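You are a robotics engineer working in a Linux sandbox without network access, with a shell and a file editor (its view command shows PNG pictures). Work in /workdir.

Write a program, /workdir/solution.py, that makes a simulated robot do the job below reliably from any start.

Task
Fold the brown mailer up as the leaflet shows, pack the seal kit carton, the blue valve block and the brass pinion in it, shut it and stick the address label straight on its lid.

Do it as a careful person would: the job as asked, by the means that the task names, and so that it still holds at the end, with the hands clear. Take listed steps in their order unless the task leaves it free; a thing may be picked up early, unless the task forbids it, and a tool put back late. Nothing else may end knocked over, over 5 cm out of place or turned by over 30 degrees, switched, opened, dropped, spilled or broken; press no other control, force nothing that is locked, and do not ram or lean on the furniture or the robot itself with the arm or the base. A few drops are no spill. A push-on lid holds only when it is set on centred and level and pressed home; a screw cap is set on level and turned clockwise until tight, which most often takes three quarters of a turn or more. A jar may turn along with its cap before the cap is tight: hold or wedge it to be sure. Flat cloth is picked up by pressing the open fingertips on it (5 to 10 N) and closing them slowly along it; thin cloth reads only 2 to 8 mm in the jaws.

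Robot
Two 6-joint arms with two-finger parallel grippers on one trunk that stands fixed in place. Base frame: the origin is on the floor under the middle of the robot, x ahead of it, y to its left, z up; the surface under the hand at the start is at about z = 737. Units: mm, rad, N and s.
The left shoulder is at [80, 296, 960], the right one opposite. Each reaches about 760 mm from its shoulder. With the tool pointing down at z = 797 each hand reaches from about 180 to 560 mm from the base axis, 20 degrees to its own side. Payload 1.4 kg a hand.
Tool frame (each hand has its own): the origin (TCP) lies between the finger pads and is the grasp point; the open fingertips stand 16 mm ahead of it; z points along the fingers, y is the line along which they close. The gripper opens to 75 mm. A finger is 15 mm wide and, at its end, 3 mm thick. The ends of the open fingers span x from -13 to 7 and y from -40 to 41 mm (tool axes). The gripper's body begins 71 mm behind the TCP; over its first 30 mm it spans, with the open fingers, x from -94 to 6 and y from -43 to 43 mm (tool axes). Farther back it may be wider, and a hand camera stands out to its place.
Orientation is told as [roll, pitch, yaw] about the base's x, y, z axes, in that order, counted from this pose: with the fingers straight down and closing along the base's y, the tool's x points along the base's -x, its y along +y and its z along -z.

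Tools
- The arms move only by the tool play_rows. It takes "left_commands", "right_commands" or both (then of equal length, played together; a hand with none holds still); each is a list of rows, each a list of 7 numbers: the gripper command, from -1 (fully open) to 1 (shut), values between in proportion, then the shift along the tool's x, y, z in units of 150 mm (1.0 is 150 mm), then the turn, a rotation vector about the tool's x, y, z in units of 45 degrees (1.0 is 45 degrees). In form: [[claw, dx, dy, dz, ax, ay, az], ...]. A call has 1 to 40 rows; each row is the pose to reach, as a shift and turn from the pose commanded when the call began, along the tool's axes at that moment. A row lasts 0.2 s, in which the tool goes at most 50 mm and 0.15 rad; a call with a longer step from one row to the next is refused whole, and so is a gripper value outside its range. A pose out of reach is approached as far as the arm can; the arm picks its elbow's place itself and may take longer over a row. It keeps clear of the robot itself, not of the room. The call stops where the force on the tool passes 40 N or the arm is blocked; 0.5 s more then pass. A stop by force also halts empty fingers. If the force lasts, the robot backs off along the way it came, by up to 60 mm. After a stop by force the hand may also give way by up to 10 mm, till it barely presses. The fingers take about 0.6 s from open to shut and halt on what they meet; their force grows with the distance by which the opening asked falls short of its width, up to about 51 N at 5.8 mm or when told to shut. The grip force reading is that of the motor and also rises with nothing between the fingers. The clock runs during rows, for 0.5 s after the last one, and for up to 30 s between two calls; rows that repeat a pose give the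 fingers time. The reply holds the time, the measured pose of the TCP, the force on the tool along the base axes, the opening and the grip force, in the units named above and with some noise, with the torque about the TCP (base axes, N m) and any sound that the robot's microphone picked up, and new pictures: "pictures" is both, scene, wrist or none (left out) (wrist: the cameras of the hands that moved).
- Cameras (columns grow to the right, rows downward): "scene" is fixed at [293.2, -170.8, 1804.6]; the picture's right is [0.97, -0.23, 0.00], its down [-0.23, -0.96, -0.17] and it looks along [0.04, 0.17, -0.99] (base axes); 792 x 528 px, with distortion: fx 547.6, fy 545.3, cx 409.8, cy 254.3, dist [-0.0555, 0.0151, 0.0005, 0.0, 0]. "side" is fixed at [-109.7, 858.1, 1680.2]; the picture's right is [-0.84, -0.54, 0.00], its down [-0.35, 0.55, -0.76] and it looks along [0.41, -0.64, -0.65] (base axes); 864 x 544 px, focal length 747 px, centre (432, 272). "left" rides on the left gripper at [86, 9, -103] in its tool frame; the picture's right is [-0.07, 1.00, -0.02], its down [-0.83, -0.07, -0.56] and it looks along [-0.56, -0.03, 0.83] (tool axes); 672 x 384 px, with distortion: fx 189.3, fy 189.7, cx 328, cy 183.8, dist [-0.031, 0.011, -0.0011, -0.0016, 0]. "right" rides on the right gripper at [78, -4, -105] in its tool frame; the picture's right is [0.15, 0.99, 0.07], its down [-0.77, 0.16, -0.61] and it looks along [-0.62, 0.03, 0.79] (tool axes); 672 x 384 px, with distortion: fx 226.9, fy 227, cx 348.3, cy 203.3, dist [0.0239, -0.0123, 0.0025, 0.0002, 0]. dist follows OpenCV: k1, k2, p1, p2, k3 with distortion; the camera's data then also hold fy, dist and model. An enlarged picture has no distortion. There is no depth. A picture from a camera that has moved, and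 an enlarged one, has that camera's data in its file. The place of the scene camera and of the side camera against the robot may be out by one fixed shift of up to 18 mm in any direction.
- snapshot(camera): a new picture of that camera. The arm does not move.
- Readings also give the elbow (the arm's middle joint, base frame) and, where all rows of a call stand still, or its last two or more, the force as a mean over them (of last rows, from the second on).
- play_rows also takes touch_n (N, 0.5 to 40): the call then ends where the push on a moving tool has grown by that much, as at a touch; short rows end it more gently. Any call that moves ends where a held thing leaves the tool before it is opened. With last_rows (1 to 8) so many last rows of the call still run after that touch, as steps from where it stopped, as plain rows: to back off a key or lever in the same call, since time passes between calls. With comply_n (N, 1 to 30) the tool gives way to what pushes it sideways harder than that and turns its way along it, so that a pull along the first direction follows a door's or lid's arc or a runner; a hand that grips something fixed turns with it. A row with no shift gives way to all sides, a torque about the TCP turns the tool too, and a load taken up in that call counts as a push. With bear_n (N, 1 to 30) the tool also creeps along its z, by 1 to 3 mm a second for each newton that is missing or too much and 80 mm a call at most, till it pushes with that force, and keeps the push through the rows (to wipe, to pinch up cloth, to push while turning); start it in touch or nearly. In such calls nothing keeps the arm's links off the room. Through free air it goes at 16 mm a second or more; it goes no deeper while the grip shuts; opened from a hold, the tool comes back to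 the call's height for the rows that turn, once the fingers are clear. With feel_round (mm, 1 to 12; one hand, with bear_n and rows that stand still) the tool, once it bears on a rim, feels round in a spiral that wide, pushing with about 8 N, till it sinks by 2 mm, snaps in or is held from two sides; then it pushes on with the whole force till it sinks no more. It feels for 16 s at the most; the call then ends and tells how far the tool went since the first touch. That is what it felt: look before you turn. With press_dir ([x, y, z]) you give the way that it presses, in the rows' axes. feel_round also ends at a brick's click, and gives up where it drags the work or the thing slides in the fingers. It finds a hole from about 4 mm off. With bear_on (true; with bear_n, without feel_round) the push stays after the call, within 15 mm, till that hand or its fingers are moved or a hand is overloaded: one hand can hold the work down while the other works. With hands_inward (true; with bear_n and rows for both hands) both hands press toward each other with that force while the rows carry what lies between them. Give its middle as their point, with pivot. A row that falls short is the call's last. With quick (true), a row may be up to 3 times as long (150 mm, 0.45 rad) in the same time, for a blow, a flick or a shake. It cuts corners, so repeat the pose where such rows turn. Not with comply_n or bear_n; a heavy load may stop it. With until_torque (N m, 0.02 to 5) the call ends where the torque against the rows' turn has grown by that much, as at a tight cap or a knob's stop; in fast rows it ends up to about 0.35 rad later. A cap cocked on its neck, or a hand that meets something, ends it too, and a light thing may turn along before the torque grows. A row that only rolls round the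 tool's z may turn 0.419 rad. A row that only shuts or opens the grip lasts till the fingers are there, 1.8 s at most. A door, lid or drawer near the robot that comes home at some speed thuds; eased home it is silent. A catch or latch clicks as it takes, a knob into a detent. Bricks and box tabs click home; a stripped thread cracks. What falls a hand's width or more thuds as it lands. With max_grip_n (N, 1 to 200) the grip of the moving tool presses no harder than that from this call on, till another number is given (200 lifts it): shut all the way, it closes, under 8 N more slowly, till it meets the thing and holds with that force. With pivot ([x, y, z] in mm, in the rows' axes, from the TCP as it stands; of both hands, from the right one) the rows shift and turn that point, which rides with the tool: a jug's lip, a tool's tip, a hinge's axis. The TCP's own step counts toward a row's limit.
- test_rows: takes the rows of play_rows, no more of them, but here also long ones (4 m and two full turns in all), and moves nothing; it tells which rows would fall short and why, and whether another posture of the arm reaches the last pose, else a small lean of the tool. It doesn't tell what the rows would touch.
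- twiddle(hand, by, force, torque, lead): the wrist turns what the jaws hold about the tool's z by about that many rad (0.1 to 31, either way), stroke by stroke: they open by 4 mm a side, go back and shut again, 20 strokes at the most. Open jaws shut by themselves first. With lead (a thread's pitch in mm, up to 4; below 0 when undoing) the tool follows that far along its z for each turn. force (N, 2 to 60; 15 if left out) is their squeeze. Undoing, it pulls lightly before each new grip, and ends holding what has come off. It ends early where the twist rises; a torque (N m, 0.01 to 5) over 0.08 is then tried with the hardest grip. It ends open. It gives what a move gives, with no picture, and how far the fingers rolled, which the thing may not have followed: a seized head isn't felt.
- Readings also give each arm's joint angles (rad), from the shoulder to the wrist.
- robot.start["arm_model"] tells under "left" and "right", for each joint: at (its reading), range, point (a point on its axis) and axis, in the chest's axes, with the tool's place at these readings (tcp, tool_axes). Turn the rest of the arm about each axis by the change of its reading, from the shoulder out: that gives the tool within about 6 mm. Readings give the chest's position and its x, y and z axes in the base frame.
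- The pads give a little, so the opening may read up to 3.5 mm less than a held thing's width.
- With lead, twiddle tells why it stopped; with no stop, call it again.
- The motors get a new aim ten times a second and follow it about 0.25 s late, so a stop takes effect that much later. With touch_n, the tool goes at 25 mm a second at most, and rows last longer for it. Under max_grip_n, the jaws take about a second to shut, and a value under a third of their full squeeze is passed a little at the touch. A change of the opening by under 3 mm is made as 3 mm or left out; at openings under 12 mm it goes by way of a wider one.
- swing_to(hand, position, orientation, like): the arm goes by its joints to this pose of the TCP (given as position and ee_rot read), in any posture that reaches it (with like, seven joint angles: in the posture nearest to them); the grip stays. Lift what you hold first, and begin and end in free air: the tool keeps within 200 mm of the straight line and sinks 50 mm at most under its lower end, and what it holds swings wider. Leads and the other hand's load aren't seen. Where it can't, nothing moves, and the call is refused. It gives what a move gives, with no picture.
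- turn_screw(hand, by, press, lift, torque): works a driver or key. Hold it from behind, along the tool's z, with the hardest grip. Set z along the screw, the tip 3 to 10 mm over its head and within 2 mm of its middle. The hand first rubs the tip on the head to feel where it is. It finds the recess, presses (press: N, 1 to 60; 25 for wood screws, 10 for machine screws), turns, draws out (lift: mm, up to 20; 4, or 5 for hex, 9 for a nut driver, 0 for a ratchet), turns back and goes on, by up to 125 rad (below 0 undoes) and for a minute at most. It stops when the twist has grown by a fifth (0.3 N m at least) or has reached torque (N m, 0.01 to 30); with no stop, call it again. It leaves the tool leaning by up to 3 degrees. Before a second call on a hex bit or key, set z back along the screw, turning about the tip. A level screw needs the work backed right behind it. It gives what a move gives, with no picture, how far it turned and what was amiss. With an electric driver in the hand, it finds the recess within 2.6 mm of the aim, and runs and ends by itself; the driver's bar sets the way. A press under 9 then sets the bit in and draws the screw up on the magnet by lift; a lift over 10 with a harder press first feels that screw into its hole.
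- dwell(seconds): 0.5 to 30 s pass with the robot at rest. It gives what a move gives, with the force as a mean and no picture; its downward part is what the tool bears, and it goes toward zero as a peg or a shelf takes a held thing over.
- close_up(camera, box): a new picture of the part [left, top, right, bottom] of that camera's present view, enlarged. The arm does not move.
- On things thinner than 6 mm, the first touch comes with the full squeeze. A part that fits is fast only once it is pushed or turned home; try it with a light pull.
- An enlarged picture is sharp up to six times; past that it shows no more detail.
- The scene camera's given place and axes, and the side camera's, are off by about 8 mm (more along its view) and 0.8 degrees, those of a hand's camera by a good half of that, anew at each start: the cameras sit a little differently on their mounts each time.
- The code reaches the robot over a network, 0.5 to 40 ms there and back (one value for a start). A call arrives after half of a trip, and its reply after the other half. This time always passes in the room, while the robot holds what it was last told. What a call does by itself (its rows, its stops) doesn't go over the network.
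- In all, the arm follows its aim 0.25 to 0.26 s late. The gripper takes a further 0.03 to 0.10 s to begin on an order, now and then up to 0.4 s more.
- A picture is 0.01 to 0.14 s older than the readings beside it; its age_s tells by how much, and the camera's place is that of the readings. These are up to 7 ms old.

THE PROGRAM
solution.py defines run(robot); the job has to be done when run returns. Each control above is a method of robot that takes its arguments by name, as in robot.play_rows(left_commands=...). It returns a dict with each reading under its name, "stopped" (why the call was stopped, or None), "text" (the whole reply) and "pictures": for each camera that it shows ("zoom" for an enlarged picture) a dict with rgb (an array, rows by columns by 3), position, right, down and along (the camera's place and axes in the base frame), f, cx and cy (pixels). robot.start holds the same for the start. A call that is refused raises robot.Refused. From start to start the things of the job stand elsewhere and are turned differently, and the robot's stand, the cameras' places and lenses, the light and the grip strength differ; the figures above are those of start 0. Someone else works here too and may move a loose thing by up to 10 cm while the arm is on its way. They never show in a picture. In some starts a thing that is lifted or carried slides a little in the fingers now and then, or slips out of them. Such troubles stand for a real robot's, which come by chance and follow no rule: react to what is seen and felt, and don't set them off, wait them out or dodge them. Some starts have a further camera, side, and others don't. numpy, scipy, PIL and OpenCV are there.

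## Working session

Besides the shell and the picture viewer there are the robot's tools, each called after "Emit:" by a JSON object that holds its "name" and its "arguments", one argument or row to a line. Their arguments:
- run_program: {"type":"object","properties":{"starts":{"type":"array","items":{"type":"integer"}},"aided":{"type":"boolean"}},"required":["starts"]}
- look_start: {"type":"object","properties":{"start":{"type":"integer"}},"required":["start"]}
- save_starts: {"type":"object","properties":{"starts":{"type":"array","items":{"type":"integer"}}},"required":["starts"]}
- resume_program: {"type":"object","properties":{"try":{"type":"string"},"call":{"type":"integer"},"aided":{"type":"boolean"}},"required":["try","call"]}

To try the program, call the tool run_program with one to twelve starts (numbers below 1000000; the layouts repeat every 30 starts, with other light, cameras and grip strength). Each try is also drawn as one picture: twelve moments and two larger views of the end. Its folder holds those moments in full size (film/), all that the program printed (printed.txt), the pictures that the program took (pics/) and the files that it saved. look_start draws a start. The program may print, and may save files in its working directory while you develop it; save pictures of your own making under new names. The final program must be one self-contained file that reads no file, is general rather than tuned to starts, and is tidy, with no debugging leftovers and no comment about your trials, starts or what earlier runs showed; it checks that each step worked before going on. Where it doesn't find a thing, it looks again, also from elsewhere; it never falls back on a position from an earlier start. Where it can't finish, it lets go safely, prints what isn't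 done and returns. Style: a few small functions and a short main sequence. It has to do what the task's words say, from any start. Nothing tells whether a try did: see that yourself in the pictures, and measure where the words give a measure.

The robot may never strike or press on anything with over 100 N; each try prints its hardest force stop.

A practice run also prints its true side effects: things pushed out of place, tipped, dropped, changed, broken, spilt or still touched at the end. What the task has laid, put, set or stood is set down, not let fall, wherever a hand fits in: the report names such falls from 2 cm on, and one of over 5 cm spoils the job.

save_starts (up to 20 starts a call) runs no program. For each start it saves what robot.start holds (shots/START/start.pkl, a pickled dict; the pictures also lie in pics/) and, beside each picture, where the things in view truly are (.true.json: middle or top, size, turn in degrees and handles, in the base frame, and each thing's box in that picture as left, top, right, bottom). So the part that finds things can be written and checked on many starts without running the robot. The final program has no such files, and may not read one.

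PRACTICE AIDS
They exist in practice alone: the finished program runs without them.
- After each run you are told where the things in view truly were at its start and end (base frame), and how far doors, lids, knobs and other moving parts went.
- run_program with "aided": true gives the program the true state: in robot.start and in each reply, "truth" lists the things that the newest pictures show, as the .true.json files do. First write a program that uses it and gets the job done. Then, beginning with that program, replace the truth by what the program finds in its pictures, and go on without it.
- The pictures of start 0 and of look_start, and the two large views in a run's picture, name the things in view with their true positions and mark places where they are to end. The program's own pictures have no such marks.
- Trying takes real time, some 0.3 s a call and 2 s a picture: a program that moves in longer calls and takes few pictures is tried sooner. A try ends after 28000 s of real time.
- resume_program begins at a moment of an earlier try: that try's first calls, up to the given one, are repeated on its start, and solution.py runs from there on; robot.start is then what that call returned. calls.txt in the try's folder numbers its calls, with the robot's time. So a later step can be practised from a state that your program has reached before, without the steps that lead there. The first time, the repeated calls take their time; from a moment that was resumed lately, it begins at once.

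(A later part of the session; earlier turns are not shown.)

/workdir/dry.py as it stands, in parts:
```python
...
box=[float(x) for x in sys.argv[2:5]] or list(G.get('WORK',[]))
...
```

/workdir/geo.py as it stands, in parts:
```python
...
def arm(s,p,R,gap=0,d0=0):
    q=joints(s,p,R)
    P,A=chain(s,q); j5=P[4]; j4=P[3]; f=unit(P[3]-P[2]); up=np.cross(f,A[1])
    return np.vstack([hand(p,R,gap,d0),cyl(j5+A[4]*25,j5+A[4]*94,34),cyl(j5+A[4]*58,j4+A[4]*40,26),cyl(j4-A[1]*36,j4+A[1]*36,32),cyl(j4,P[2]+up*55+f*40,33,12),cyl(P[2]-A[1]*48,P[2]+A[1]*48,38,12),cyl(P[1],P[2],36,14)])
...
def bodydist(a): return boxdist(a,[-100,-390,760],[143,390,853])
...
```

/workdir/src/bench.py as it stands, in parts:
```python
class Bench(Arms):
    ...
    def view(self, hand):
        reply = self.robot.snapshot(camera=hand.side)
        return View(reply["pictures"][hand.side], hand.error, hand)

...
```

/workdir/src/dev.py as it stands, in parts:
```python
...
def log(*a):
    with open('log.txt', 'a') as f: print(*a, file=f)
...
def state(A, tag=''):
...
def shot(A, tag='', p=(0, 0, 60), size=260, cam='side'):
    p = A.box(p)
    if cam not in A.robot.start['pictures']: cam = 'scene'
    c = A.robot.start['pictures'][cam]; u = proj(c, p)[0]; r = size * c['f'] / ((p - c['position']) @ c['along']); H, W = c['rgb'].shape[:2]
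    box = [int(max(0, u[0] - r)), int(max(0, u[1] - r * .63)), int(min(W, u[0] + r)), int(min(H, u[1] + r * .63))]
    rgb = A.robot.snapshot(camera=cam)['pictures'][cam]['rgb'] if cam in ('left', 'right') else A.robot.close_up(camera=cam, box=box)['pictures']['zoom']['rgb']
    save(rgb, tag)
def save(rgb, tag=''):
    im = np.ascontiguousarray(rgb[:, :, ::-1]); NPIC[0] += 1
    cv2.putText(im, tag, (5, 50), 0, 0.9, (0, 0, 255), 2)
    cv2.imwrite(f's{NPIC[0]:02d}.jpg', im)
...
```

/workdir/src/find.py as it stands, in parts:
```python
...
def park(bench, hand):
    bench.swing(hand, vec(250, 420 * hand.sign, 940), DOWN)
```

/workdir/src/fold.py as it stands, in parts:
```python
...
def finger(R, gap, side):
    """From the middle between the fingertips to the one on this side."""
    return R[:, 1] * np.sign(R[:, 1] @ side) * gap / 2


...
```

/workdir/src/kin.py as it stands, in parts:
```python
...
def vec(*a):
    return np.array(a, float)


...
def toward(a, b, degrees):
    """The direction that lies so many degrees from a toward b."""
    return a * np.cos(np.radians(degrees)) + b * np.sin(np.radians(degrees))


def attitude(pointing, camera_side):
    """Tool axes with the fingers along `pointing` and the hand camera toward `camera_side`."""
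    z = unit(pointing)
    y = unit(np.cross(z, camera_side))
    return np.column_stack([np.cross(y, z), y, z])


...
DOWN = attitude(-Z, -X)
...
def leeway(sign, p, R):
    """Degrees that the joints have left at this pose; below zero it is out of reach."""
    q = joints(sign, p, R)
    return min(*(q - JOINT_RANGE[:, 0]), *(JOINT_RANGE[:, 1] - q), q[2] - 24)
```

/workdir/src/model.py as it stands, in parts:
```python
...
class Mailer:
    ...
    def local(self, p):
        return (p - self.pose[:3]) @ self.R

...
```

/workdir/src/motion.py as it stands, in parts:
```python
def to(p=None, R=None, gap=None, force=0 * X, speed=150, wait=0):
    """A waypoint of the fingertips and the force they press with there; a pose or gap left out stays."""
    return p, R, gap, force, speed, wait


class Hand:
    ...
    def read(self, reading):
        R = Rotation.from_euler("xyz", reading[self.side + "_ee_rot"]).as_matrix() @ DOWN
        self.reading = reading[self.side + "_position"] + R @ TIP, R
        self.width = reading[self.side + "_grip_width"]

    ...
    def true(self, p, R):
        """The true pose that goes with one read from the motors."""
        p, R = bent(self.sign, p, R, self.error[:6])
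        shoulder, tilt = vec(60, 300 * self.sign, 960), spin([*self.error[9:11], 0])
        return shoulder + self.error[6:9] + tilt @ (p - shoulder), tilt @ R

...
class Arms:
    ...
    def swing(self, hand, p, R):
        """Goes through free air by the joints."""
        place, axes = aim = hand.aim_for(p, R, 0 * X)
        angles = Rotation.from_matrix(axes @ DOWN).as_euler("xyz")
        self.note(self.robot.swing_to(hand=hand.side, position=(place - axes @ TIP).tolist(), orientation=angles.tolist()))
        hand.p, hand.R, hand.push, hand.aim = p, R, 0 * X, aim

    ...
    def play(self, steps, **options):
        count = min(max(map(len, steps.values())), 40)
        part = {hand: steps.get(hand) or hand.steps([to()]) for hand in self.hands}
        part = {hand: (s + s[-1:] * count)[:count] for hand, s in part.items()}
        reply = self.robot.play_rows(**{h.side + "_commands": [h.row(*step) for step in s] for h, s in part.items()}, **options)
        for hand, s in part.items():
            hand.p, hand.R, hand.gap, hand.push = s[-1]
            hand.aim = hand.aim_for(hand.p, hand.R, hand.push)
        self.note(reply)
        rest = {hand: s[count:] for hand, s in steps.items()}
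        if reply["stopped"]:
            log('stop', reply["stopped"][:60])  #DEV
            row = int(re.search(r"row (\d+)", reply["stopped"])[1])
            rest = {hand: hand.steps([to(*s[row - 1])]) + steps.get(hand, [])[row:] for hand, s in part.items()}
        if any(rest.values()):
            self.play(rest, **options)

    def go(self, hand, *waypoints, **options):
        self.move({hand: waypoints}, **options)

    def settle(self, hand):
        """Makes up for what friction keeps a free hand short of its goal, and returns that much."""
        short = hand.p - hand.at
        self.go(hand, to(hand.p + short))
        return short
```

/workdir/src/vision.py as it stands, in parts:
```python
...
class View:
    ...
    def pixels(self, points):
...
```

View /workdir/pics/m.png

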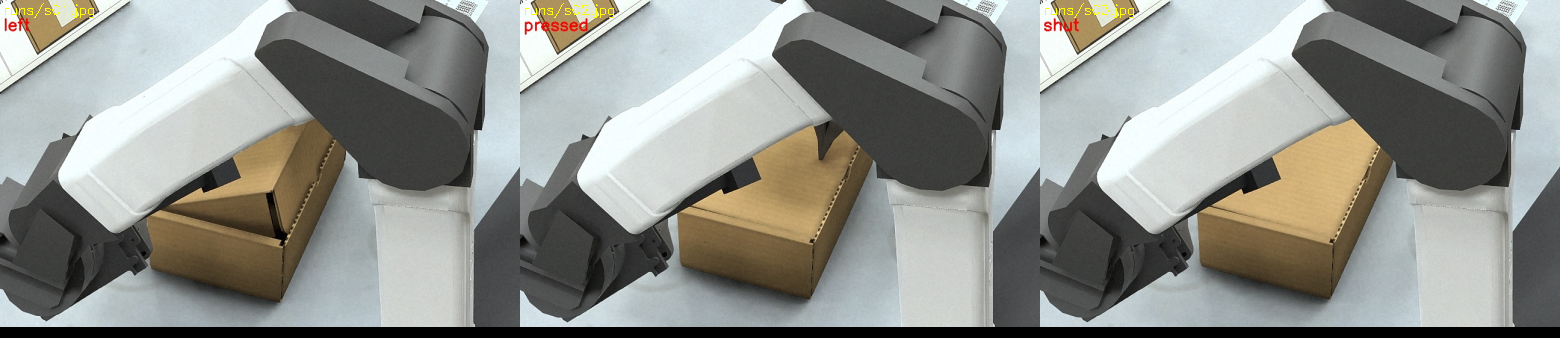

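```bash
cd /workdir && sed -i 's/steps.get(hand) or hand.steps(\[to()\])/steps.get(hand) or hand.steps([to(force=None)])/' src/motion.py
python3 - <<'E'
import json
for n in (0,8):
  for t in json.load(open(f'/workdir/shots/{n}/pics/000_scene.true.json'))['things']:
    if 'mailer' not in t['name'] or t['name']=='brown mailer': print(t)
E
python3 - <<'E'
import sys; sys.path.insert(0,'/workdir')
import json,glob,numpy as np
for n in range(30):
    T={}
    for f in glob.glob(f'/workdir/shots/{n}/pics/*.true.json'): T.update({t['name']:t for t in json.load(open(f))['things']})
    f=lambda k:(f"({T[k]['centre'][0]:.0f},{T[k]['centre'][1]:.0f},{T[k]['yaw']+(90 if k in('brown mailer','address label','label feeder') else 0):.0f})" if k in T else '-').ljust(16)
    print(str(n).ljust(3),*[f(k) for k in('brown mailer','address label','label feeder','seal kit carton','blue valve block','brass pinion')], T.get('address label',{}).get('size'))
E
```

```text
{'name': 'brown mailer', 'centre': [382.0, 15.0, 739.0], 'size': [216.0, 133.0, 3.0], 'yaw': -96.0, 'tilt': 0, 'foot_top_z': [737.0, 740.0], 'box': [398, 184, 479, 299]}
{'name': 'seal kit carton', 'centre': [328.0, 345.0, 746.0], 'size': [71.0, 46.0, 17.0], 'yaw': 45.0, 'tilt': 0, 'foot_top_z': [737.0, 754.0], 'box': [355, 76, 389, 115]}
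{'name': 'blue valve block', 'centre': [481.0, 296.0, 745.0], 'size': [71.0, 34.0, 16.0], 'yaw': -13.0, 'tilt': 0, 'foot_top_z': [737.0, 754.0], 'box': [434, 91, 469, 110]}
{'name': 'brass pinion', 'centre': [250.0, 260.0, 745.0], 'size': [35.0, 35.0, 16.0], 'yaw': 61.0, 'tilt': 0, 'foot_top_z': [737.0, 753.0], 'box': [337, 130, 355, 149]}
{'name': 'address label', 'centre': [371.0, -345.0, 812.0], 'size': [64.0, 96.0, 0.0], 'yaw': -84.0, 'tilt': 0, 'foot_top_z': [811.0, 813.0], 'box': [450, 403, 514, 457]}
{'name': 'label feeder', 'centre': [406.0, -342.0, 775.0], 'size': [120.0, 118.0, 75.0], 'yaw': -84.0, 'tilt': 0, 'foot_top_z': [737.0, 812.0], 'box': [459, 377, 544, 463]}
{'name': 'brown mailer', 'centre': [347.0, 216.0, 741.0], 'size': [216.0, 133.0, 3.0], 'yaw': -86.0, 'tilt': 0, 'foot_top_z': [739.0, 742.0], 'box': [270, 264, 415, 369]}
{'name': 'seal kit carton', 'centre': [601.0, 447.0, 747.0], 'size': [71.0, 45.0, 15.0], 'yaw': 86.0, 'tilt': 0, 'foot_top_z': [739.0, 754.0], 'box': [353, 136, 394, 178]}
{'name': 'blue valve block', 'centre': [457.0, 568.0, 747.0], 'size': [70.0, 34.0, 16.0], 'yaw': -110.0, 'tilt': 0, 'foot_top_z': [739.0, 755.0], 'box': [260, 137, 288, 175]}
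{'name': 'brass pinion', 'centre': [258.0, 573.0, 747.0], 'size': [37.0, 37.0, 16.0], 'yaw': 55.0, 'tilt': 0, 'foot_top_z': [739.0, 755.0], 'box': [172, 207, 193, 226]}
{'name': 'address label', 'centre': [633.0, -50.0, 814.0], 'size': [64.0, 96.0, 0.0], 'yaw': -107.0, 'tilt': 0, 'foot_top_z': [814.0, 815.0], 'box': [549, 306, 622, 366]}
0   (382,15,-6)      (371,-345,6)     (406,-342,6)     (328,345,45)     (481,296,-13)    (250,260,61)     [64.0, 96.0, 0.0]
1   (401,-76,14)     (404,-449,4)     -                (638,225,157)    (576,176,-9)     (431,216,-165)   [64.0, 96.0, 0.0]
2   (339,9,-12)      (367,-453,29)    -                (327,343,134)    (507,269,-164)   (207,251,103)    [64.0, 96.0, 0.0]
3   (394,-4,-13)     (455,-440,-1)    -                (384,300,130)    (489,300,-113)   (561,246,-145)   [64.0, 96.0, 0.0]
4   (427,-113,-22)   (542,-454,-50)   (565,-481,-50)   (512,262,62)     (604,243,-136)   (399,267,166)    [64.0, 96.0, 0.0]
5   (429,-20,-25)    (471,-389,12)    (505,-381,12)    (594,392,84)     (403,329,-179)   (459,436,16)     [64.0, 96.0, 0.0]
6   (317,80,-24)     (247,-403,-18)   -                (449,458,51)     (573,240,172)    (368,377,-91)    [64.0, 96.0, 0.0]
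7   (370,-35,-10)    (365,-475,-24)   -                (682,190,-86)    (361,331,4)      (291,307,102)    [64.0, 96.0, 0.0]
8   (347,216,4)      (633,-50,-17)    -                (601,447,86)     (457,568,-110)   (258,573,55)     [64.0, 96.0, 0.0]
9   (391,168,6)      (687,-192,45)    -                (582,532,62)     (465,682,-157)   (289,579,176)    [64.0, 96.0, 0.0]
10  (453,-72,42)     (619,-384,17)    -                (427,340,-157)   (569,304,10)     (317,202,152)    [64.0, 96.0, 0.0]
11  (410,33,-17)     (557,-424,4)     -                (727,216,135)    (365,267,-28)    (548,351,35)     [64.0, 96.0, 0.0]
12  (384,35,-14)     (471,-331,5)     (506,-328,5)     (296,448,64)     (552,380,-43)    (458,562,-136)   [64.0, 96.0, 0.0]
13  (393,132,-2)     (695,-192,40)    -                (435,606,18)     (522,374,-59)    (489,482,99)     [64.0, 96.0, 0.0]
14  (363,14,19)      (494,-359,38)    -                (321,329,-116)   (248,364,-90)    (452,252,-105)   [64.0, 96.0, 0.0]
15  (370,93,1)       (349,-419,19)    -                (642,348,19)     (472,306,133)    (411,444,-44)    [64.0, 96.0, 0.0]
16  (252,132,17)     (348,-360,27)    -                (213,532,-9)     (458,412,28)     (454,484,26)     [64.0, 96.0, 0.0]
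17  (334,-25,14)     (443,-427,-11)   -                (594,393,-43)    (390,244,-166)   (470,312,55)     [64.0, 96.0, 0.0]
18  (471,-160,76)    (443,-501,-42)   -                (484,259,49)     (345,196,-17)    (588,262,-21)    [64.0, 96.0, 0.0]
19  (264,-83,-6)     (385,-507,19)    -                (299,236,71)     (414,262,177)    (572,254,87)     [64.0, 96.0, 0.0]
20  (414,-131,-13)   (426,-537,2)     -                (449,311,6)      (613,108,14)     (464,188,-50)    [64.0, 96.0, 0.0]
21  (265,191,-21)    (359,-210,6)     (394,-206,6)     (384,546,-26)    (125,603,21)     (259,638,-5)     [64.0, 96.0, 0.0]
22  (347,-32,16)     (533,-412,2)     -                (377,300,3)      (545,286,140)    (531,369,-157)   [64.0, 96.0, 0.0]
23  (398,85,16)      (338,-362,-37)   -                (375,445,-70)    (726,424,169)    (438,317,-149)   [64.0, 96.0, 0.0]
24  (428,63,75)      (339,-269,-6)    (374,-272,-6)    (248,508,9)      (430,522,170)    (283,397,88)     [64.0, 96.0, 0.0]
25  (455,52,37)      (424,-456,1)     -                (393,482,174)    (523,348,-155)   (237,346,-28)    [64.0, 96.0, 0.0]
26  (433,-78,-30)    (463,-495,-24)   -                (518,272,-140)   (701,46,-153)    (405,202,-98)    [64.0, 96.0, 0.0]
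27  (357,-125,-18)   (273,-517,4)     -                (558,311,155)    (375,172,-75)    (493,224,25)     [64.0, 96.0, 0.0]
28  (322,-18,-36)    (338,-347,-13)   -                (498,336,21)     (346,431,-49)    (396,256,153)    [64.0, 96.0, 0.0]
29  (333,-107,-10)   (477,-460,-39)   -                (384,313,-161)   (525,216,70)     (414,174,-143)   [64.0, 96.0, 0.0]
```

```bash
cd /workdir && cat > exp/t.py <<'E'

def look(A):
    h=A.right; t=TRUTH['address label']; c=vec(*t['centre'])
    park(A,A.left); A.go(h,to(gap=75))
    for p,R in ((c+(-20,0,60),DOWN),(c+(-60,60,30),attitude((0.5,-0.7,-0.6),Z))):
        try:
            A.swing(h,p,R)
        except Exception as e: log(e); continue
        v=A.view(h); u=v.pixels(c); r=130
        save(A.robot.close_up(camera='right',box=[int(max(0,u[0]-r)),int(max(0,u[1]-r*.6)),int(u[0]+r),int(u[1]+r*.6)])['pictures']['zoom']['rgb'])
    A.swing(h,vec(150,-520,940),attitude(-Z,Y-X))
    for cam in 'scene','side': shot(A,cam,A.box.local(c),120,cam)
    shot(A,'leaf',A.box.local(vec(790,60,780)),230,'scene')
STAGES=[('end',look)]
E
./mk exp/t.py from=058_start0:end
```

```text
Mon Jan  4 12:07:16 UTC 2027
resume 058_start0 call 229
```

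Emit:
{"name": "resume_program", "arguments": {
  "try": "058_start0",
  "call": 229,
  "aided": true
}}

```text
start 0: the program ran to its end; ended at 361 s after 12 calls; force stops 0; side effects: none; picture: runs/059_start0/film.png
truly, at the start (base frame, mm): brown mailer middle [382.0, 15.0, 739.0], turned -96.0 degrees; seal kit carton middle [328.0, 345.0, 746.0], turned 45.0 degrees; brown mailer inside top [386.0, 15.0, 740.0], turned -96.0 degrees; blue valve block middle [481.0, 296.0, 745.0], turned -13.0 degrees; brass pinion middle [250.0, 260.0, 745.0], turned 61.0 degrees; address label middle [371.0, -345.0, 812.0], turned -84.0 degrees; label feeder middle [406.0, -342.0, 775.0], turned -84.0 degrees; brown mailer left front ear middle [297.0, 161.0, 739.0], turned to -0.0 degrees (shut 90.0, open 0.0); brown mailer left inner wall middle [408.0, 238.0, 739.0], turned to 0.0 degrees (shut 90.0, open 0.0); brown mailer left wall top middle [403.0, 199.0, 739.0], turned to 0.0 degrees (shut 90.0, open 0.0); brown mailer left outer wall middle [399.0, 160.0, 739.0], turned to 0.0 degrees (shut 90.0, open 0.0); brown mailer right inner wall middle [357.0, -207.0, 739.0], turned to 0.0 degrees (shut 90.0, open 0.0); brown mailer right wall top middle [362.0, -168.0, 739.0], turned to 0.0 degrees (shut 90.0, open 0.0); brown mailer front wall middle [280.0, 27.0, 739.0], turned to 0.0 degrees (shut 90.0, open 0.0); brown mailer left back ear middle [499.0, 138.0, 739.0], turned to 0.0 degrees (shut 90.0, open 0.0); brown mailer right outer wall middle [366.0, -129.0, 739.0], turned to -0.0 degrees (shut 90.0, open 0.0)
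truly, at the end (base frame, mm): brown mailer middle [402.0, -5.0, 739.0], turned -77.0 degrees; seal kit carton middle [328.0, 345.0, 746.0], turned 45.0 degrees; blue valve block middle [481.0, 296.0, 745.0], turned -13.0 degrees; brass pinion middle [250.0, 260.0, 745.0], turned 61.0 degrees; address label middle [371.0, -345.0, 812.0], turned -84.0 degrees; label feeder middle [406.0, -342.0, 775.0], turned -84.0 degrees; brown mailer left wall top middle [379.0, 98.0, 812.0], turned to 81.3 degrees (shut 90.0, open 0.0); brown mailer left front ear middle [343.0, 90.0, 774.0], turned to 89.6 degrees (shut 90.0, open 0.0); brown mailer left outer wall middle [378.0, 101.0, 775.0], turned to 89.7 degrees (shut 90.0, open 0.0); brown mailer left inner wall middle [380.0, 94.0, 777.0], turned to 98.1 degrees (shut 90.0, open 0.0); brown mailer left lid wing middle [383.0, 84.0, 782.0], turned to 103.2 degrees (shut 90.0, open 0.0)
truly, parts that move: brown mailer left front ear turns from 90 (shut) to 0 (open) degrees: -0 at the start, -0 to 89.6 on the way, 89.6 at the end; brown mailer left inner wall turns from 90 (shut) to 0 (open) degrees: 0 at the start, 0 to 98.1 on the way, 98.1 at the end; brown mailer left wall top turns from 90 (shut) to 0 (open) degrees: 0 at the start, 0 to 81.3 on the way, 81.3 at the end; brown mailer left outer wall turns from 90 (shut) to 0 (open) degrees: 0 at the start, 0 to 89.7 on the way, 89.7 at the end; brown mailer right inner wall turns from 90 (shut) to 0 (open) degrees: 0 at the start, 0 to 97.5 on the way, 97.5 at the end; brown mailer right wall top turns from 90 (shut) to 0 (open) degrees: 0 at the start, 0 to 81.8 on the way, 81.8 at the end; brown mailer front wall turns from 90 (shut) to 0 (open) degrees: 0 at the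 start, 0 to 89.3 on the way, 89.3 at the end; brown mailer left back ear turns from 90 (shut) to 0 (open) degrees: 0 at the start, 0 to 0 on the way, 0 at the end
```

```bash
cd /workdir && ./last 1 2 760
```

```text
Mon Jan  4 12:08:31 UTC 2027
== runs/059_start0
== end call 229
[end done] 360 l=(-62,448,199 e 1,2,3 w26 F0.4,0.1,2.2 N1) r=(-370,-443,199 e 1,-1,2 w75 F0.3,-0.1,1.9 N3) box=402,-5,739,13,0 BW=91 FW=89 LBE=90 LFE=90 LIW=98 LLW=103 LOW=90 LWT=81 L=91 RBE=90 RFE=90 RIW=98 RLW=103 ROW=90 RWT=82 TF=89
```

View /workdir/pics/m.png

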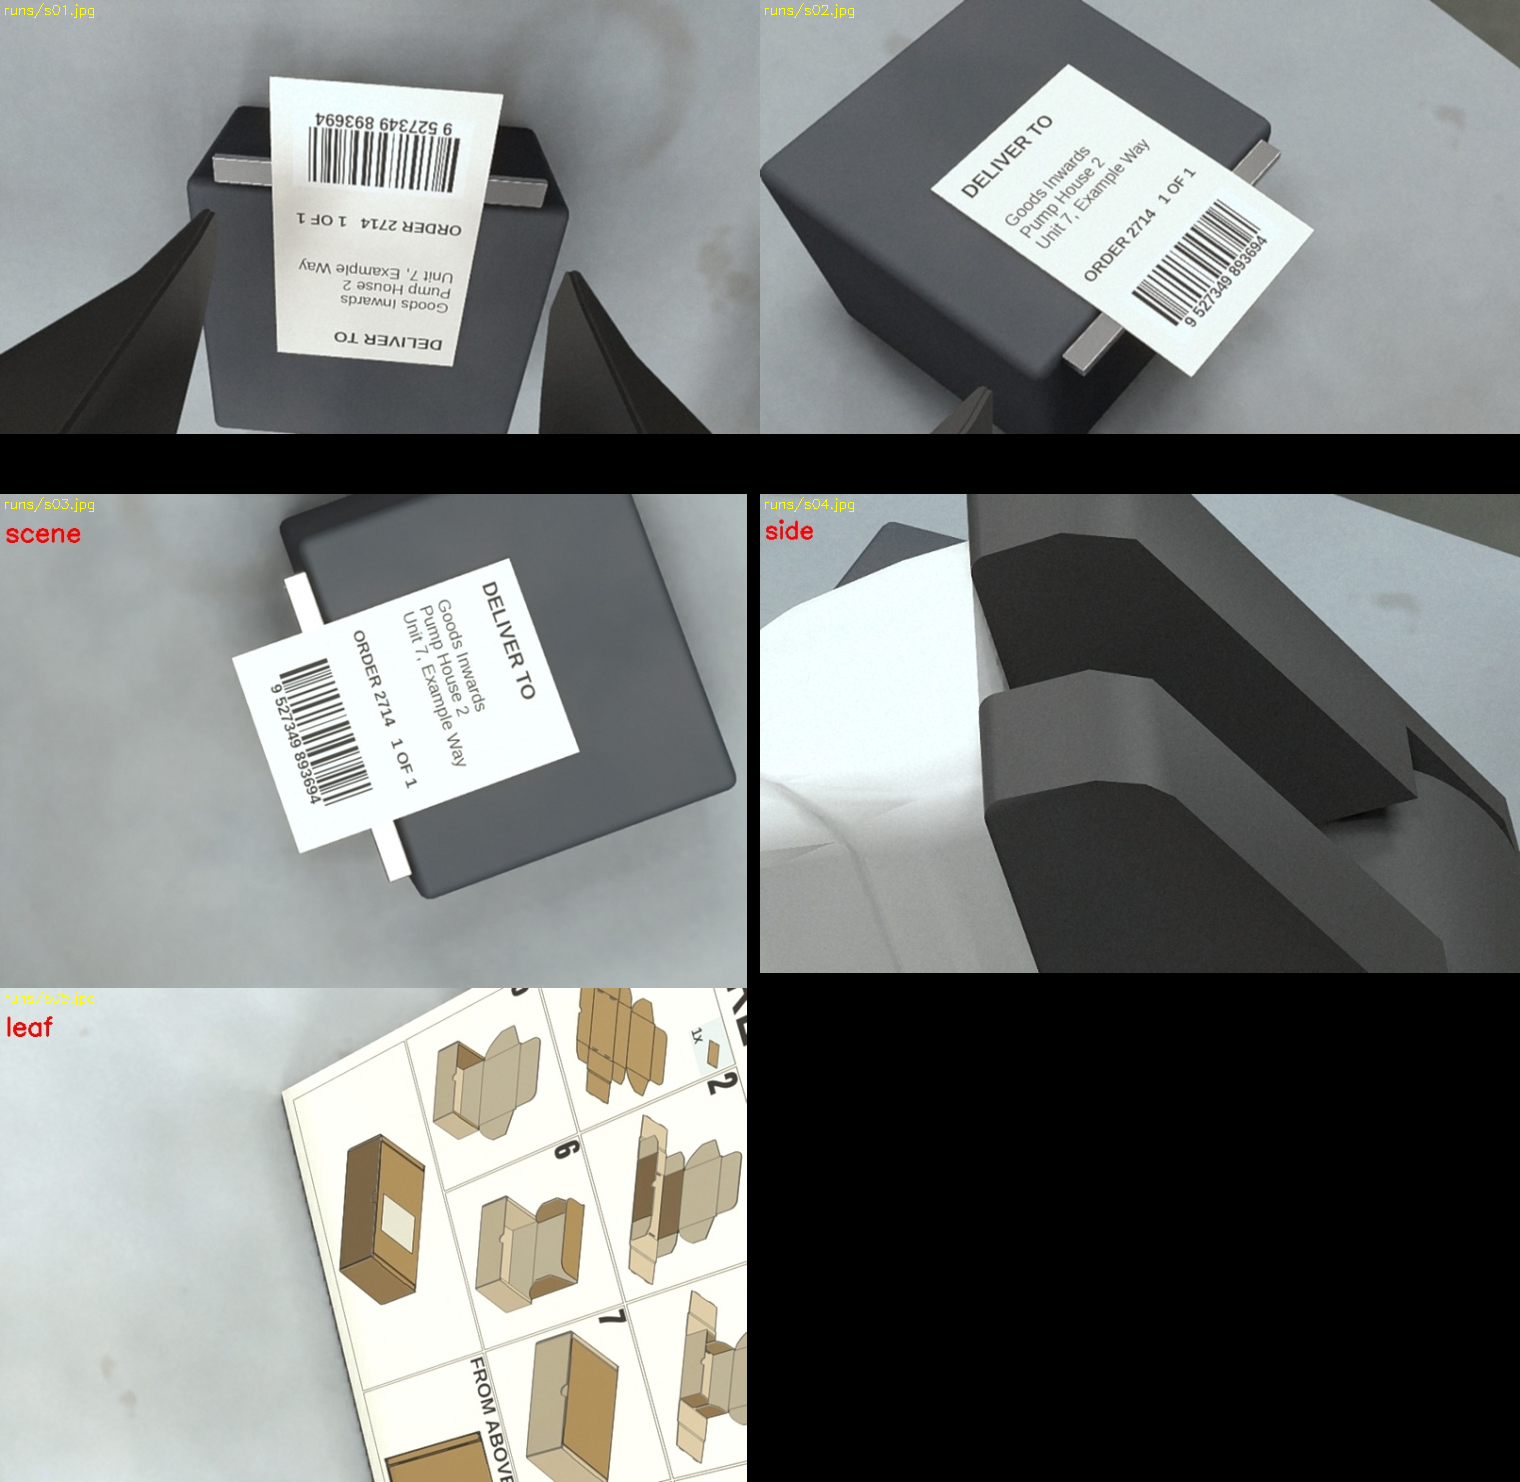

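```bash
cd /workdir && cat geo.py lay.py | head -70; cat > t.py <<'E'
exec(open('/workdir/geo.py').read())
import json,glob
def truth(n):
    T={}
    for f in glob.glob(f'/workdir/shots/{n}/pics/*.true.json'): T.update({t['name']:t for t in json.load(open(f))['things']})
    return T
for n in range(30):
    t=truth(n)['address label']; a=toward(X,Y,t['yaw']+90); s=np.cross(Z,a); p=vec(*t['centre'])-34*a
    out=[]
    for pitch in 20,30,40,50,60:
        r=[]
        for side in 1,-1:
            R=attitude(toward(a,-Z,pitch),side*s)
            l=min(leeway(-1,p+d,R) for d in (0*Z,-25*a,70*Z)); A=arm(-1,p-25*a,R,20,45)
            r.append(f"{l:3.0f}{'B' if bodydist(A)<20 else ' '}")
        out.append(''.join(r))
    print(str(n).ljust(3),p.round(),t['yaw']+90,' | '.join(out))
E
python3 t.py
```

```text
exec(open('/workdir/src/kin.py').read())
from scipy.spatial import cKDTree
def boxpts(lo,hi,s=6):
    g=[np.linspace(a,b,max(2,int((b-a)/s)+2)) for a,b in zip(lo,hi)]
    P=np.stack(np.meshgrid(*g,indexing='ij'),-1).reshape(-1,3)
    return P[(np.isclose(P,lo)|np.isclose(P,hi)).any(1)]
def cyl(a,b,r,s=8):
    w=unit(b-a); u=unit(np.cross(w,[.3,.5,.8])); v=np.cross(w,u); n=int(2*np.pi*r/s)
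    ring=np.array([np.cos(t)*u+np.sin(t)*v for t in np.arange(n)*2*np.pi/n])
    return np.vstack([a+(b-a)*t+r*ring for t in np.linspace(0,1,int(np.linalg.norm(b-a)/s)+2)]+[e+r*k*ring[::2] for e in (a,b) for k in (.3,.65)])
def fingers(gap,d0=0):
    P=[]
    for d in np.r_[0:30:3,30:83:4]:
        if d<d0: continue
        x0=np.interp(d,[0,50,60,68,82],[-7,-54,-70,-96,-96]); t=np.interp(d,[0,28,72,82],[2,7,26,26])
        for x in np.linspace(x0,6,int((6-x0)/5)+2):
            for y in ((0,t/2,t) if x in(x0,6) else (0,t)): P+=[[x,s*(gap/2+y),16-d] for s in(1,-1)]
    return np.array(P)
BODY=np.vstack([boxpts([-96,-44,-91],[6,44,-66]),boxpts([-96,-16,-112],[-74,16,-90]),cyl(vec(-44,0,-90),vec(-44,0,-196),30),
   cyl(vec(-14,0,-127),vec(80,0,-122),6,6),vec(94,0,-120)+boxpts([-12]*3,[12]*3)@spin(38*Y).T])
_f={}
def hand(p,R,gap,d0=0):
    g=round(gap),d0
    if g not in _f: _f[g]=np.vstack([fingers(*g),BODY])-TIP
    return p+_f[g]@R.T
def arm(s,p,R,gap=0,d0=0):
    q=joints(s,p,R)
    P,A=chain(s,q); j5=P[4]; j4=P[3]; f=unit(P[3]-P[2]); up=np.cross(f,A[1])
    return np.vstack([hand(p,R,gap,d0),cyl(j5+A[4]*25,j5+A[4]*94,34),cyl(j5+A[4]*58,j4+A[4]*40,26),cyl(j4-A[1]*36,j4+A[1]*36,32),cyl(j4,P[2]+up*55+f*40,33,12),cyl(P[2]-A[1]*48,P[2]+A[1]*48,38,12),cyl(P[1],P[2],36,14)])
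def armdist(a,b): return cKDTree(a).query(b,distance_upper_bound=60)[0].min()
def boxdist(a,lo,hi): return np.linalg.norm(np.maximum(0,np.maximum(np.array(lo)-a,a-np.array(hi))),axis=1).min()
def bodydist(a): return boxdist(a,[-100,-390,760],[143,390,853])
def facedist(a,corners,normal):
    e=np.roll(corners,-1,0)-corners; inw=unit(np.cross(normal,e)); inw*=np.sign(((corners.mean(0)-corners)*inw).sum(1))[:,None]
    out=np.maximum(0,-(a@inw.T-(corners*inw).sum(1)).min(1))
    return np.hypot(out,(a-corners[0])@normal).min()
import json,glob
exec(open('src/kin.py').read()); exec(open('src/model.py').read())
def truth(n):
    T={}
    for f in glob.glob(f'shots/{n}/pics/*.true.json'):
        for t in json.load(open(f))['things']: T[t['name']]=t
    return T
if __name__=='__main__':
  ims=[]
  for n in range(30):
    T=truth(n); im=np.full((230,340,3),255,np.uint8); k=.24
    px=lambda P:np.int32(np.c_[180-P[:,1]*k,235-P[:,0]*k])
    m=T['brown mailer']
    for c,_ in Mailer(m['centre'][0],m['centre'][1],0,m['yaw']+90).faces(): cv2.fillPoly(im,[px(c)],(120,170,210))
    for c,_ in Mailer(368,0,0,-3).faces(): cv2.polylines(im,[px(c)],True,(0,0,255),1)
    for name,col in ('seal kit carton',(0,160,0)),('blue valve block',(255,0,0)),('brass pinion',(0,200,220)),('label feeder',(40,40,40)),('address label',(200,200,200)):
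        if name in T:
            t=T[name]; s=np.array(t['size'])/2
            cv2.fillPoly(im,[px(np.array(t['centre'])+(np.array([(1,1,0),(1,-1,0),(-1,-1,0),(-1,1,0)])*s)@spin(t['yaw']*Z).T)],col)
    for sg in 1,-1: cv2.circle(im,tuple(int(v) for v in px(np.array([[60,300*sg]]))[0]),int(490*k),(200,200,200),1)
    cv2.putText(im,str(n),(3,15),0,.6,(0,0,0),2); cv2.rectangle(im,(0,0),(339,229),0,1); ims.append(im)
  cv2.imwrite('pics/m.png',np.vstack([np.hstack(ims[i:i+5]) for i in range(0,30,5)]))
0   [ 337. -349.  812.] 6.0 -19B-158B |  -2 -72B |   3 -10  |  10  -0  |  18   9 
1   [ 370. -451.  811.] 4.0  19 -12B |  21  -1  |  26  -4  |  32  -5  |  39  -4 
2   [ 337. -469.  818.] 29.0  18 -54  |  28 -61  |  38 -60  |  45 -56  |  41 -50 
3   [ 421. -439.  806.] -1.0   7 -17B |  21   8  |  26  12  |  33  10  |  42  10 
4   [ 520. -428.  823.] -50.0   6  35  |  -0  42  |  -5  50  |  -7  58  |  -7  48 
5   [ 438. -396.  824.] 12.0  23  -2  |  26   7  |  32   4  |  39   2  |  48   2 
6   [ 215. -392.  813.] -18.0  -7B-109B | -10B-90B |  -7B-59B |  -2B-19B |   3B -2B
7   [ 334. -461.  808.] -24.0 -39B-62B |  -2 -18  |   3  -2  |  11   7  |  21  17 
8   [600. -40. 814.] -17.0   1  32  |  -7  39  | -12  26  | -15  -9  | -16  -9 
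9   [ 663. -216.  809.] 45.0  38   7  |  44  -0  |  33  -5  |   8  -8  |  -9  -9 
10  [ 586. -394.  814.] 17.0  39  14  |  51   9  |  57   5  |  59   3  |  47   2 
11  [ 523. -426.  810.] 4.0  22   9  |  41  16  |  47  13  |  53  12  |  54  11 
12  [ 437. -334.  814.] 5.0  -8 -23  |  12   5  |  18  11  |  26  20  |  36  23 
13  [ 669. -214.  808.] 40.0  43  11  |  48   5  |  38   1  |  17  -2  |  -9  -3 
14  [ 467. -380.  816.] 38.0  21 -23  |  31 -29  |  41 -30  |  51 -30  |  45 -29 
15  [ 317. -430.  815.] 19.0  18B-58B |  28B-50B |  32 -43B |  34 -37  |  38 -31 
16  [ 318. -375.  822.] 27.0  18B-61B |  25 -52B |  27 -43B |  30 -36  |  33 -29 
17  [ 410. -421.  819.] -11.0 -11 -25  |   9   4  |  15  10  |  24  19  |  33  26 
18  [ 418. -478.  813.] -42.0 -14   4  |  10  20  |  16  26  |  16  34  |  16  43 
19  [ 353. -518.  810.] 19.0  18 -56  |  28 -52  |  38 -48  |  49 -44  |  44 -40 
20  [ 392. -538.  812.] 2.0  29  -1  |  37  -8  |  46 -12  |  52 -13  |  54 -13 
21  [ 325. -214.  810.] 6.0 -154B-37B | -85B -6B | -11  -1  |  -1   7  |   9  16 
22  [ 499. -413.  821.] 2.0  17   4  |  32  18  |  39  16  |  47  15  |  51  15 
23  [ 311. -342.  814.] -37.0 -71B  4B | -15B  6B | -11B 10  |  -7B 14  |  -3  20 
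24  [ 305. -265.  815.] -6.0 -147B-34B | -107B -8B | -15B -3  |  -5   4  |   4  12 
25  [ 390. -457.  816.] 1.0  18 -12  |  21   5  |  27   3  |  33   2  |  41   2 
26  [ 432. -481.  810.] -24.0  -7 -10  |  16  15  |  22  21  |  30  29  |  37  32 
27  [ 239. -519.  823.] 4.0  18 -55  |  28 -59  |  38 -61  |  41 -54  |  43 -46 
28  [ 305. -339.  809.] -13.0 -156B-156B | -118B-70B | -15B-11  |  -5  -2  |   5   7 
29  [ 451. -439.  818.] -39.0  -5  13  |  14  26  |  13  32  |  12  40  |  11  49 
```

```bash
cd /workdir && cat > src/label.py <<'E'


# ---------------------------------------------------------------- the label

def peel_label(bench, middle, way):
    """The near finger bends the overhanging end of the label up against the far one; then the hand peels it off."""
    hand, bar = bench.right, middle - 26 * way
    grips = [(pitch, attitude(toward(way, -Z, pitch), side * np.cross(Z, way))) for pitch in range(45, 80, 5) for side in (1, -1)]
    pitch, R = max(grips, key=lambda grip: min(leeway(hand.sign, bar - 30 * way, grip[1]), 8))
    gap = 20 / np.cos(np.radians(pitch))
    log(pitch, R[:, 0])  #DEV

    def lifting(angle, reach, gap):
        return to(bar + reach * toward(-way, Z, angle) + 14 * R[:, 2] + finger(R, gap, way), R, gap, speed=15)

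    start = lifting(0, 32, gap)[0]
    bench.swing(hand, start + 80 * Z, R)
    bench.go(hand, to(gap=gap), to(start, speed=80))
    short = bench.settle(hand)
    state(bench, 'start'); pic(bench, 'start')  #DEV
    for step in (0, 20, gap), (pitch / 2, 19, gap), (pitch, 20, gap), (pitch, 21, 0):
        p, *rest = lifting(*step)
        bench.go(hand, (p + short, *rest))
        state(bench, step); pic(bench, str(step))  #DEV
    bench.go(hand, to(wait=0.6))
    p = hand.p
    for k in 0.3, 0.6, 1, 1.4:
        bench.go(hand, to(p + k * 80 * (way + toward(-way, Z, pitch)), speed=30))
        state(bench, k); pic(bench, str(k))  #DEV
E
cat > exp/d.py <<'E'

WORK=(402,-5,13)
def pic(A,tag):
    t=TRUTH['address label']; log('   label',t['centre'],t['yaw']+90,t['tilt'],t['foot_top_z'],t['size'])
    shot(A,tag,A.box.local(A.right.at)+(25,0,0),110)
def peel(A):
    t=TRUTH['address label']; c=vec(*t['centre'])+A.box.__dict__.get('off',np.zeros(4))[:3]
    A.swing(A.left,vec(100,560,940),attitude(-Z,-Y))
    peel_label(A,c,toward(X,Y,t['yaw']+90))
STAGES=[('peel',peel),('end',lambda A:0)]
E
./mk exp/d.py from=058_start0:end as=peel; python3 dry.py 0
```

```text
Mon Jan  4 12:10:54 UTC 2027
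resume 058_start0 call 229
dry: t 17 calls 22
```

Emit:
{"name": "resume_program", "arguments": {
  "try": "058_start0",
  "call": 229,
  "aided": true
}}

```text
start 0: the program ran to its end; ended at 372 s after 22 calls; force stops 0; side effects: sp label is still touched; picture: runs/060_start0/film.png
truly, at the start (base frame, mm): brown mailer middle [382.0, 15.0, 739.0], turned -96.0 degrees; seal kit carton middle [328.0, 345.0, 746.0], turned 45.0 degrees; brown mailer inside top [386.0, 15.0, 740.0], turned -96.0 degrees; blue valve block middle [481.0, 296.0, 745.0], turned -13.0 degrees; brass pinion middle [250.0, 260.0, 745.0], turned 61.0 degrees; address label middle [371.0, -345.0, 812.0], turned -84.0 degrees; label feeder middle [406.0, -342.0, 775.0], turned -84.0 degrees; brown mailer left front ear middle [297.0, 161.0, 739.0], turned to -0.0 degrees (shut 90.0, open 0.0); brown mailer left inner wall middle [408.0, 238.0, 739.0], turned to 0.0 degrees (shut 90.0, open 0.0); brown mailer left wall top middle [403.0, 199.0, 739.0], turned to 0.0 degrees (shut 90.0, open 0.0); brown mailer left outer wall middle [399.0, 160.0, 739.0], turned to 0.0 degrees (shut 90.0, open 0.0); brown mailer right inner wall middle [357.0, -207.0, 739.0], turned to 0.0 degrees (shut 90.0, open 0.0); brown mailer right wall top middle [362.0, -168.0, 739.0], turned to 0.0 degrees (shut 90.0, open 0.0); brown mailer front wall middle [280.0, 27.0, 739.0], turned to 0.0 degrees (shut 90.0, open 0.0); brown mailer left back ear middle [499.0, 138.0, 739.0], turned to 0.0 degrees (shut 90.0, open 0.0); brown mailer right outer wall middle [366.0, -129.0, 739.0], turned to -0.0 degrees (shut 90.0, open 0.0)
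truly, at the end (base frame, mm): brown mailer middle [402.0, -5.0, 739.0], turned -77.0 degrees; seal kit carton middle [328.0, 345.0, 746.0], turned 45.0 degrees; blue valve block middle [481.0, 296.0, 745.0], turned -13.0 degrees; brass pinion middle [250.0, 260.0, 745.0], turned 61.0 degrees; address label middle [394.0, -345.0, 872.0], turned -85.0 degrees; label feeder middle [406.0, -342.0, 775.0], turned -84.0 degrees; brown mailer right wall top middle [425.0, -108.0, 812.0], turned to 81.8 degrees (shut 90.0, open 0.0); brown mailer right outer wall middle [425.0, -111.0, 775.0], turned to 89.7 degrees (shut 90.0, open 0.0); brown mailer right inner wall middle [424.0, -104.0, 777.0], turned to 97.5 degrees (shut 90.0, open 0.0); brown mailer front wall middle [337.0, -19.0, 775.0], turned to 89.3 degrees (shut 90.0, open 0.0); brown mailer tuck flap middle [340.0, -19.0, 774.0], turned to 88.6 degrees (shut 90.0, open 0.0); brown mailer lid middle [402.0, -5.0, 809.0], turned to 91.0 degrees (shut 90.0, open 0.0); brown mailer back wall middle [466.0, 9.0, 775.0], turned to 91.0 degrees (shut 90.0, open 0.0); brown mailer left lid wing middle [383.0, 84.0, 782.0], turned to 103.2 degrees (shut 90.0, open 0.0)
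truly, parts that move: brown mailer left front ear turns from 90 (shut) to 0 (open) degrees: -0 at the start, -0 to 89.6 on the way, 89.6 at the end; brown mailer left inner wall turns from 90 (shut) to 0 (open) degrees: 0 at the start, 0 to 98.1 on the way, 98.1 at the end; brown mailer left wall top turns from 90 (shut) to 0 (open) degrees: 0 at the start, 0 to 81.3 on the way, 81.3 at the end; brown mailer left outer wall turns from 90 (shut) to 0 (open) degrees: 0 at the start, 0 to 89.7 on the way, 89.7 at the end; brown mailer right inner wall turns from 90 (shut) to 0 (open) degrees: 0 at the start, 0 to 97.5 on the way, 97.5 at the end; brown mailer right wall top turns from 90 (shut) to 0 (open) degrees: 0 at the start, 0 to 81.8 on the way, 81.8 at the end; brown mailer front wall turns from 90 (shut) to 0 (open) degrees: 0 at the start, 0 to 89.3 on the way, 89.3 at the end; brown mailer left back ear turns from 90 (shut) to 0 (open) degrees: 0 at the start, 0 to 0 on the way, 0 at the end
```

```bash
cd /workdir && ./last 1 3 520
```

```text
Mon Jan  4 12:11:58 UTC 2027
== runs/060_start0
== peel call 229
50 [-0.1  1.   0. ]
[start] 359 l=(-175,619,201 e -1,1,0 w26 F-0.2,0.1,0.5 N3) r=(-144,-320,73 e 0,-1,-1 w31 F2.7,0.2,-2.2 N1) box=402,-5,739,13,0 BW=91 FW=89 LBE=90 LFE=90 LIW=98 LLW=103 LOW=90 LWT=81 L=91 RBE=90 RFE=90 RIW=98 RLW=103 ROW=90 RWT=82 TF=89
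   label [371.0, -345.0, 812.0] 6.0 0 [811.0, 813.0] [64.0, 96.0, 0.0]
[(0, 20, np.float64(31.114476537208244))] 360 r=(-133,-320,71 e 2,-2,0 w31 F2.0,0.1,-1.9 N2)
   label [371.0, -345.0, 812.0] 6.0 0 [811.0, 813.0] [64.0, 96.0, 0.0]
[(25.0, 19, np.float64(31.114476537208244))] 362 r=(-133,-321,77 e 4,-2,3 w31 F1.4,0.0,-0.9 N2)
   label [371.0, -345.0, 815.0] 6.0 0 [812.0, 817.0] [64.0, 96.0, 0.0]
[(50, 20, np.float64(31.114476537208244))] 363 r=(-131,-321,82 e 7,-2,5 w31 F2.8,0.2,-1.4 N6)
   label [372.0, -345.0, 817.0] 6.0 0 [812.0, 822.0] [64.0, 96.0, 0.0]
[(50, 21, 0)] 365 r=(-131,-323,86 e -6,1,-9 w0 F4.1,-0.1,-5.2 N4)
   label [379.0, -346.0, 824.0] 6.0 0 [812.0, 837.0] [64.0, 96.0, 0.0]
[0.3] 368 r=(-129,-321,95 e 1,-1,1 w0 F-1.0,-0.4,0.6 N2)
   label [379.0, -345.0, 829.0] 5.0 15 [812.0, 846.0] [64.0, 96.0, 0.0]
[0.6] 369 r=(-120,-323,112 e -0,-1,2 w0 F-2.8,-0.5,2.7 N3)
   label [385.0, -345.0, 837.0] 5.0 31 [812.0, 863.0] [64.0, 96.0, 0.0]
[1] 371 r=(-110,-323,138 e 2,-2,1 w0 F0.0,-0.1,-0.1 N5)
   label [385.0, -344.0, 850.0] 5.0 52 [812.0, 888.0] [64.0, 96.0, 0.0]
[1.4] 372 r=(-99,-326,162 e 2,-0,2 w0 F0.1,-0.2,-0.1 N6)
   label [395.0, -345.0, 873.0] 5.0 56 [833.0, 912.0] [64.0, 96.0, 0.0]
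[peel done] 372 
== end call 251
[end done] 372 
```

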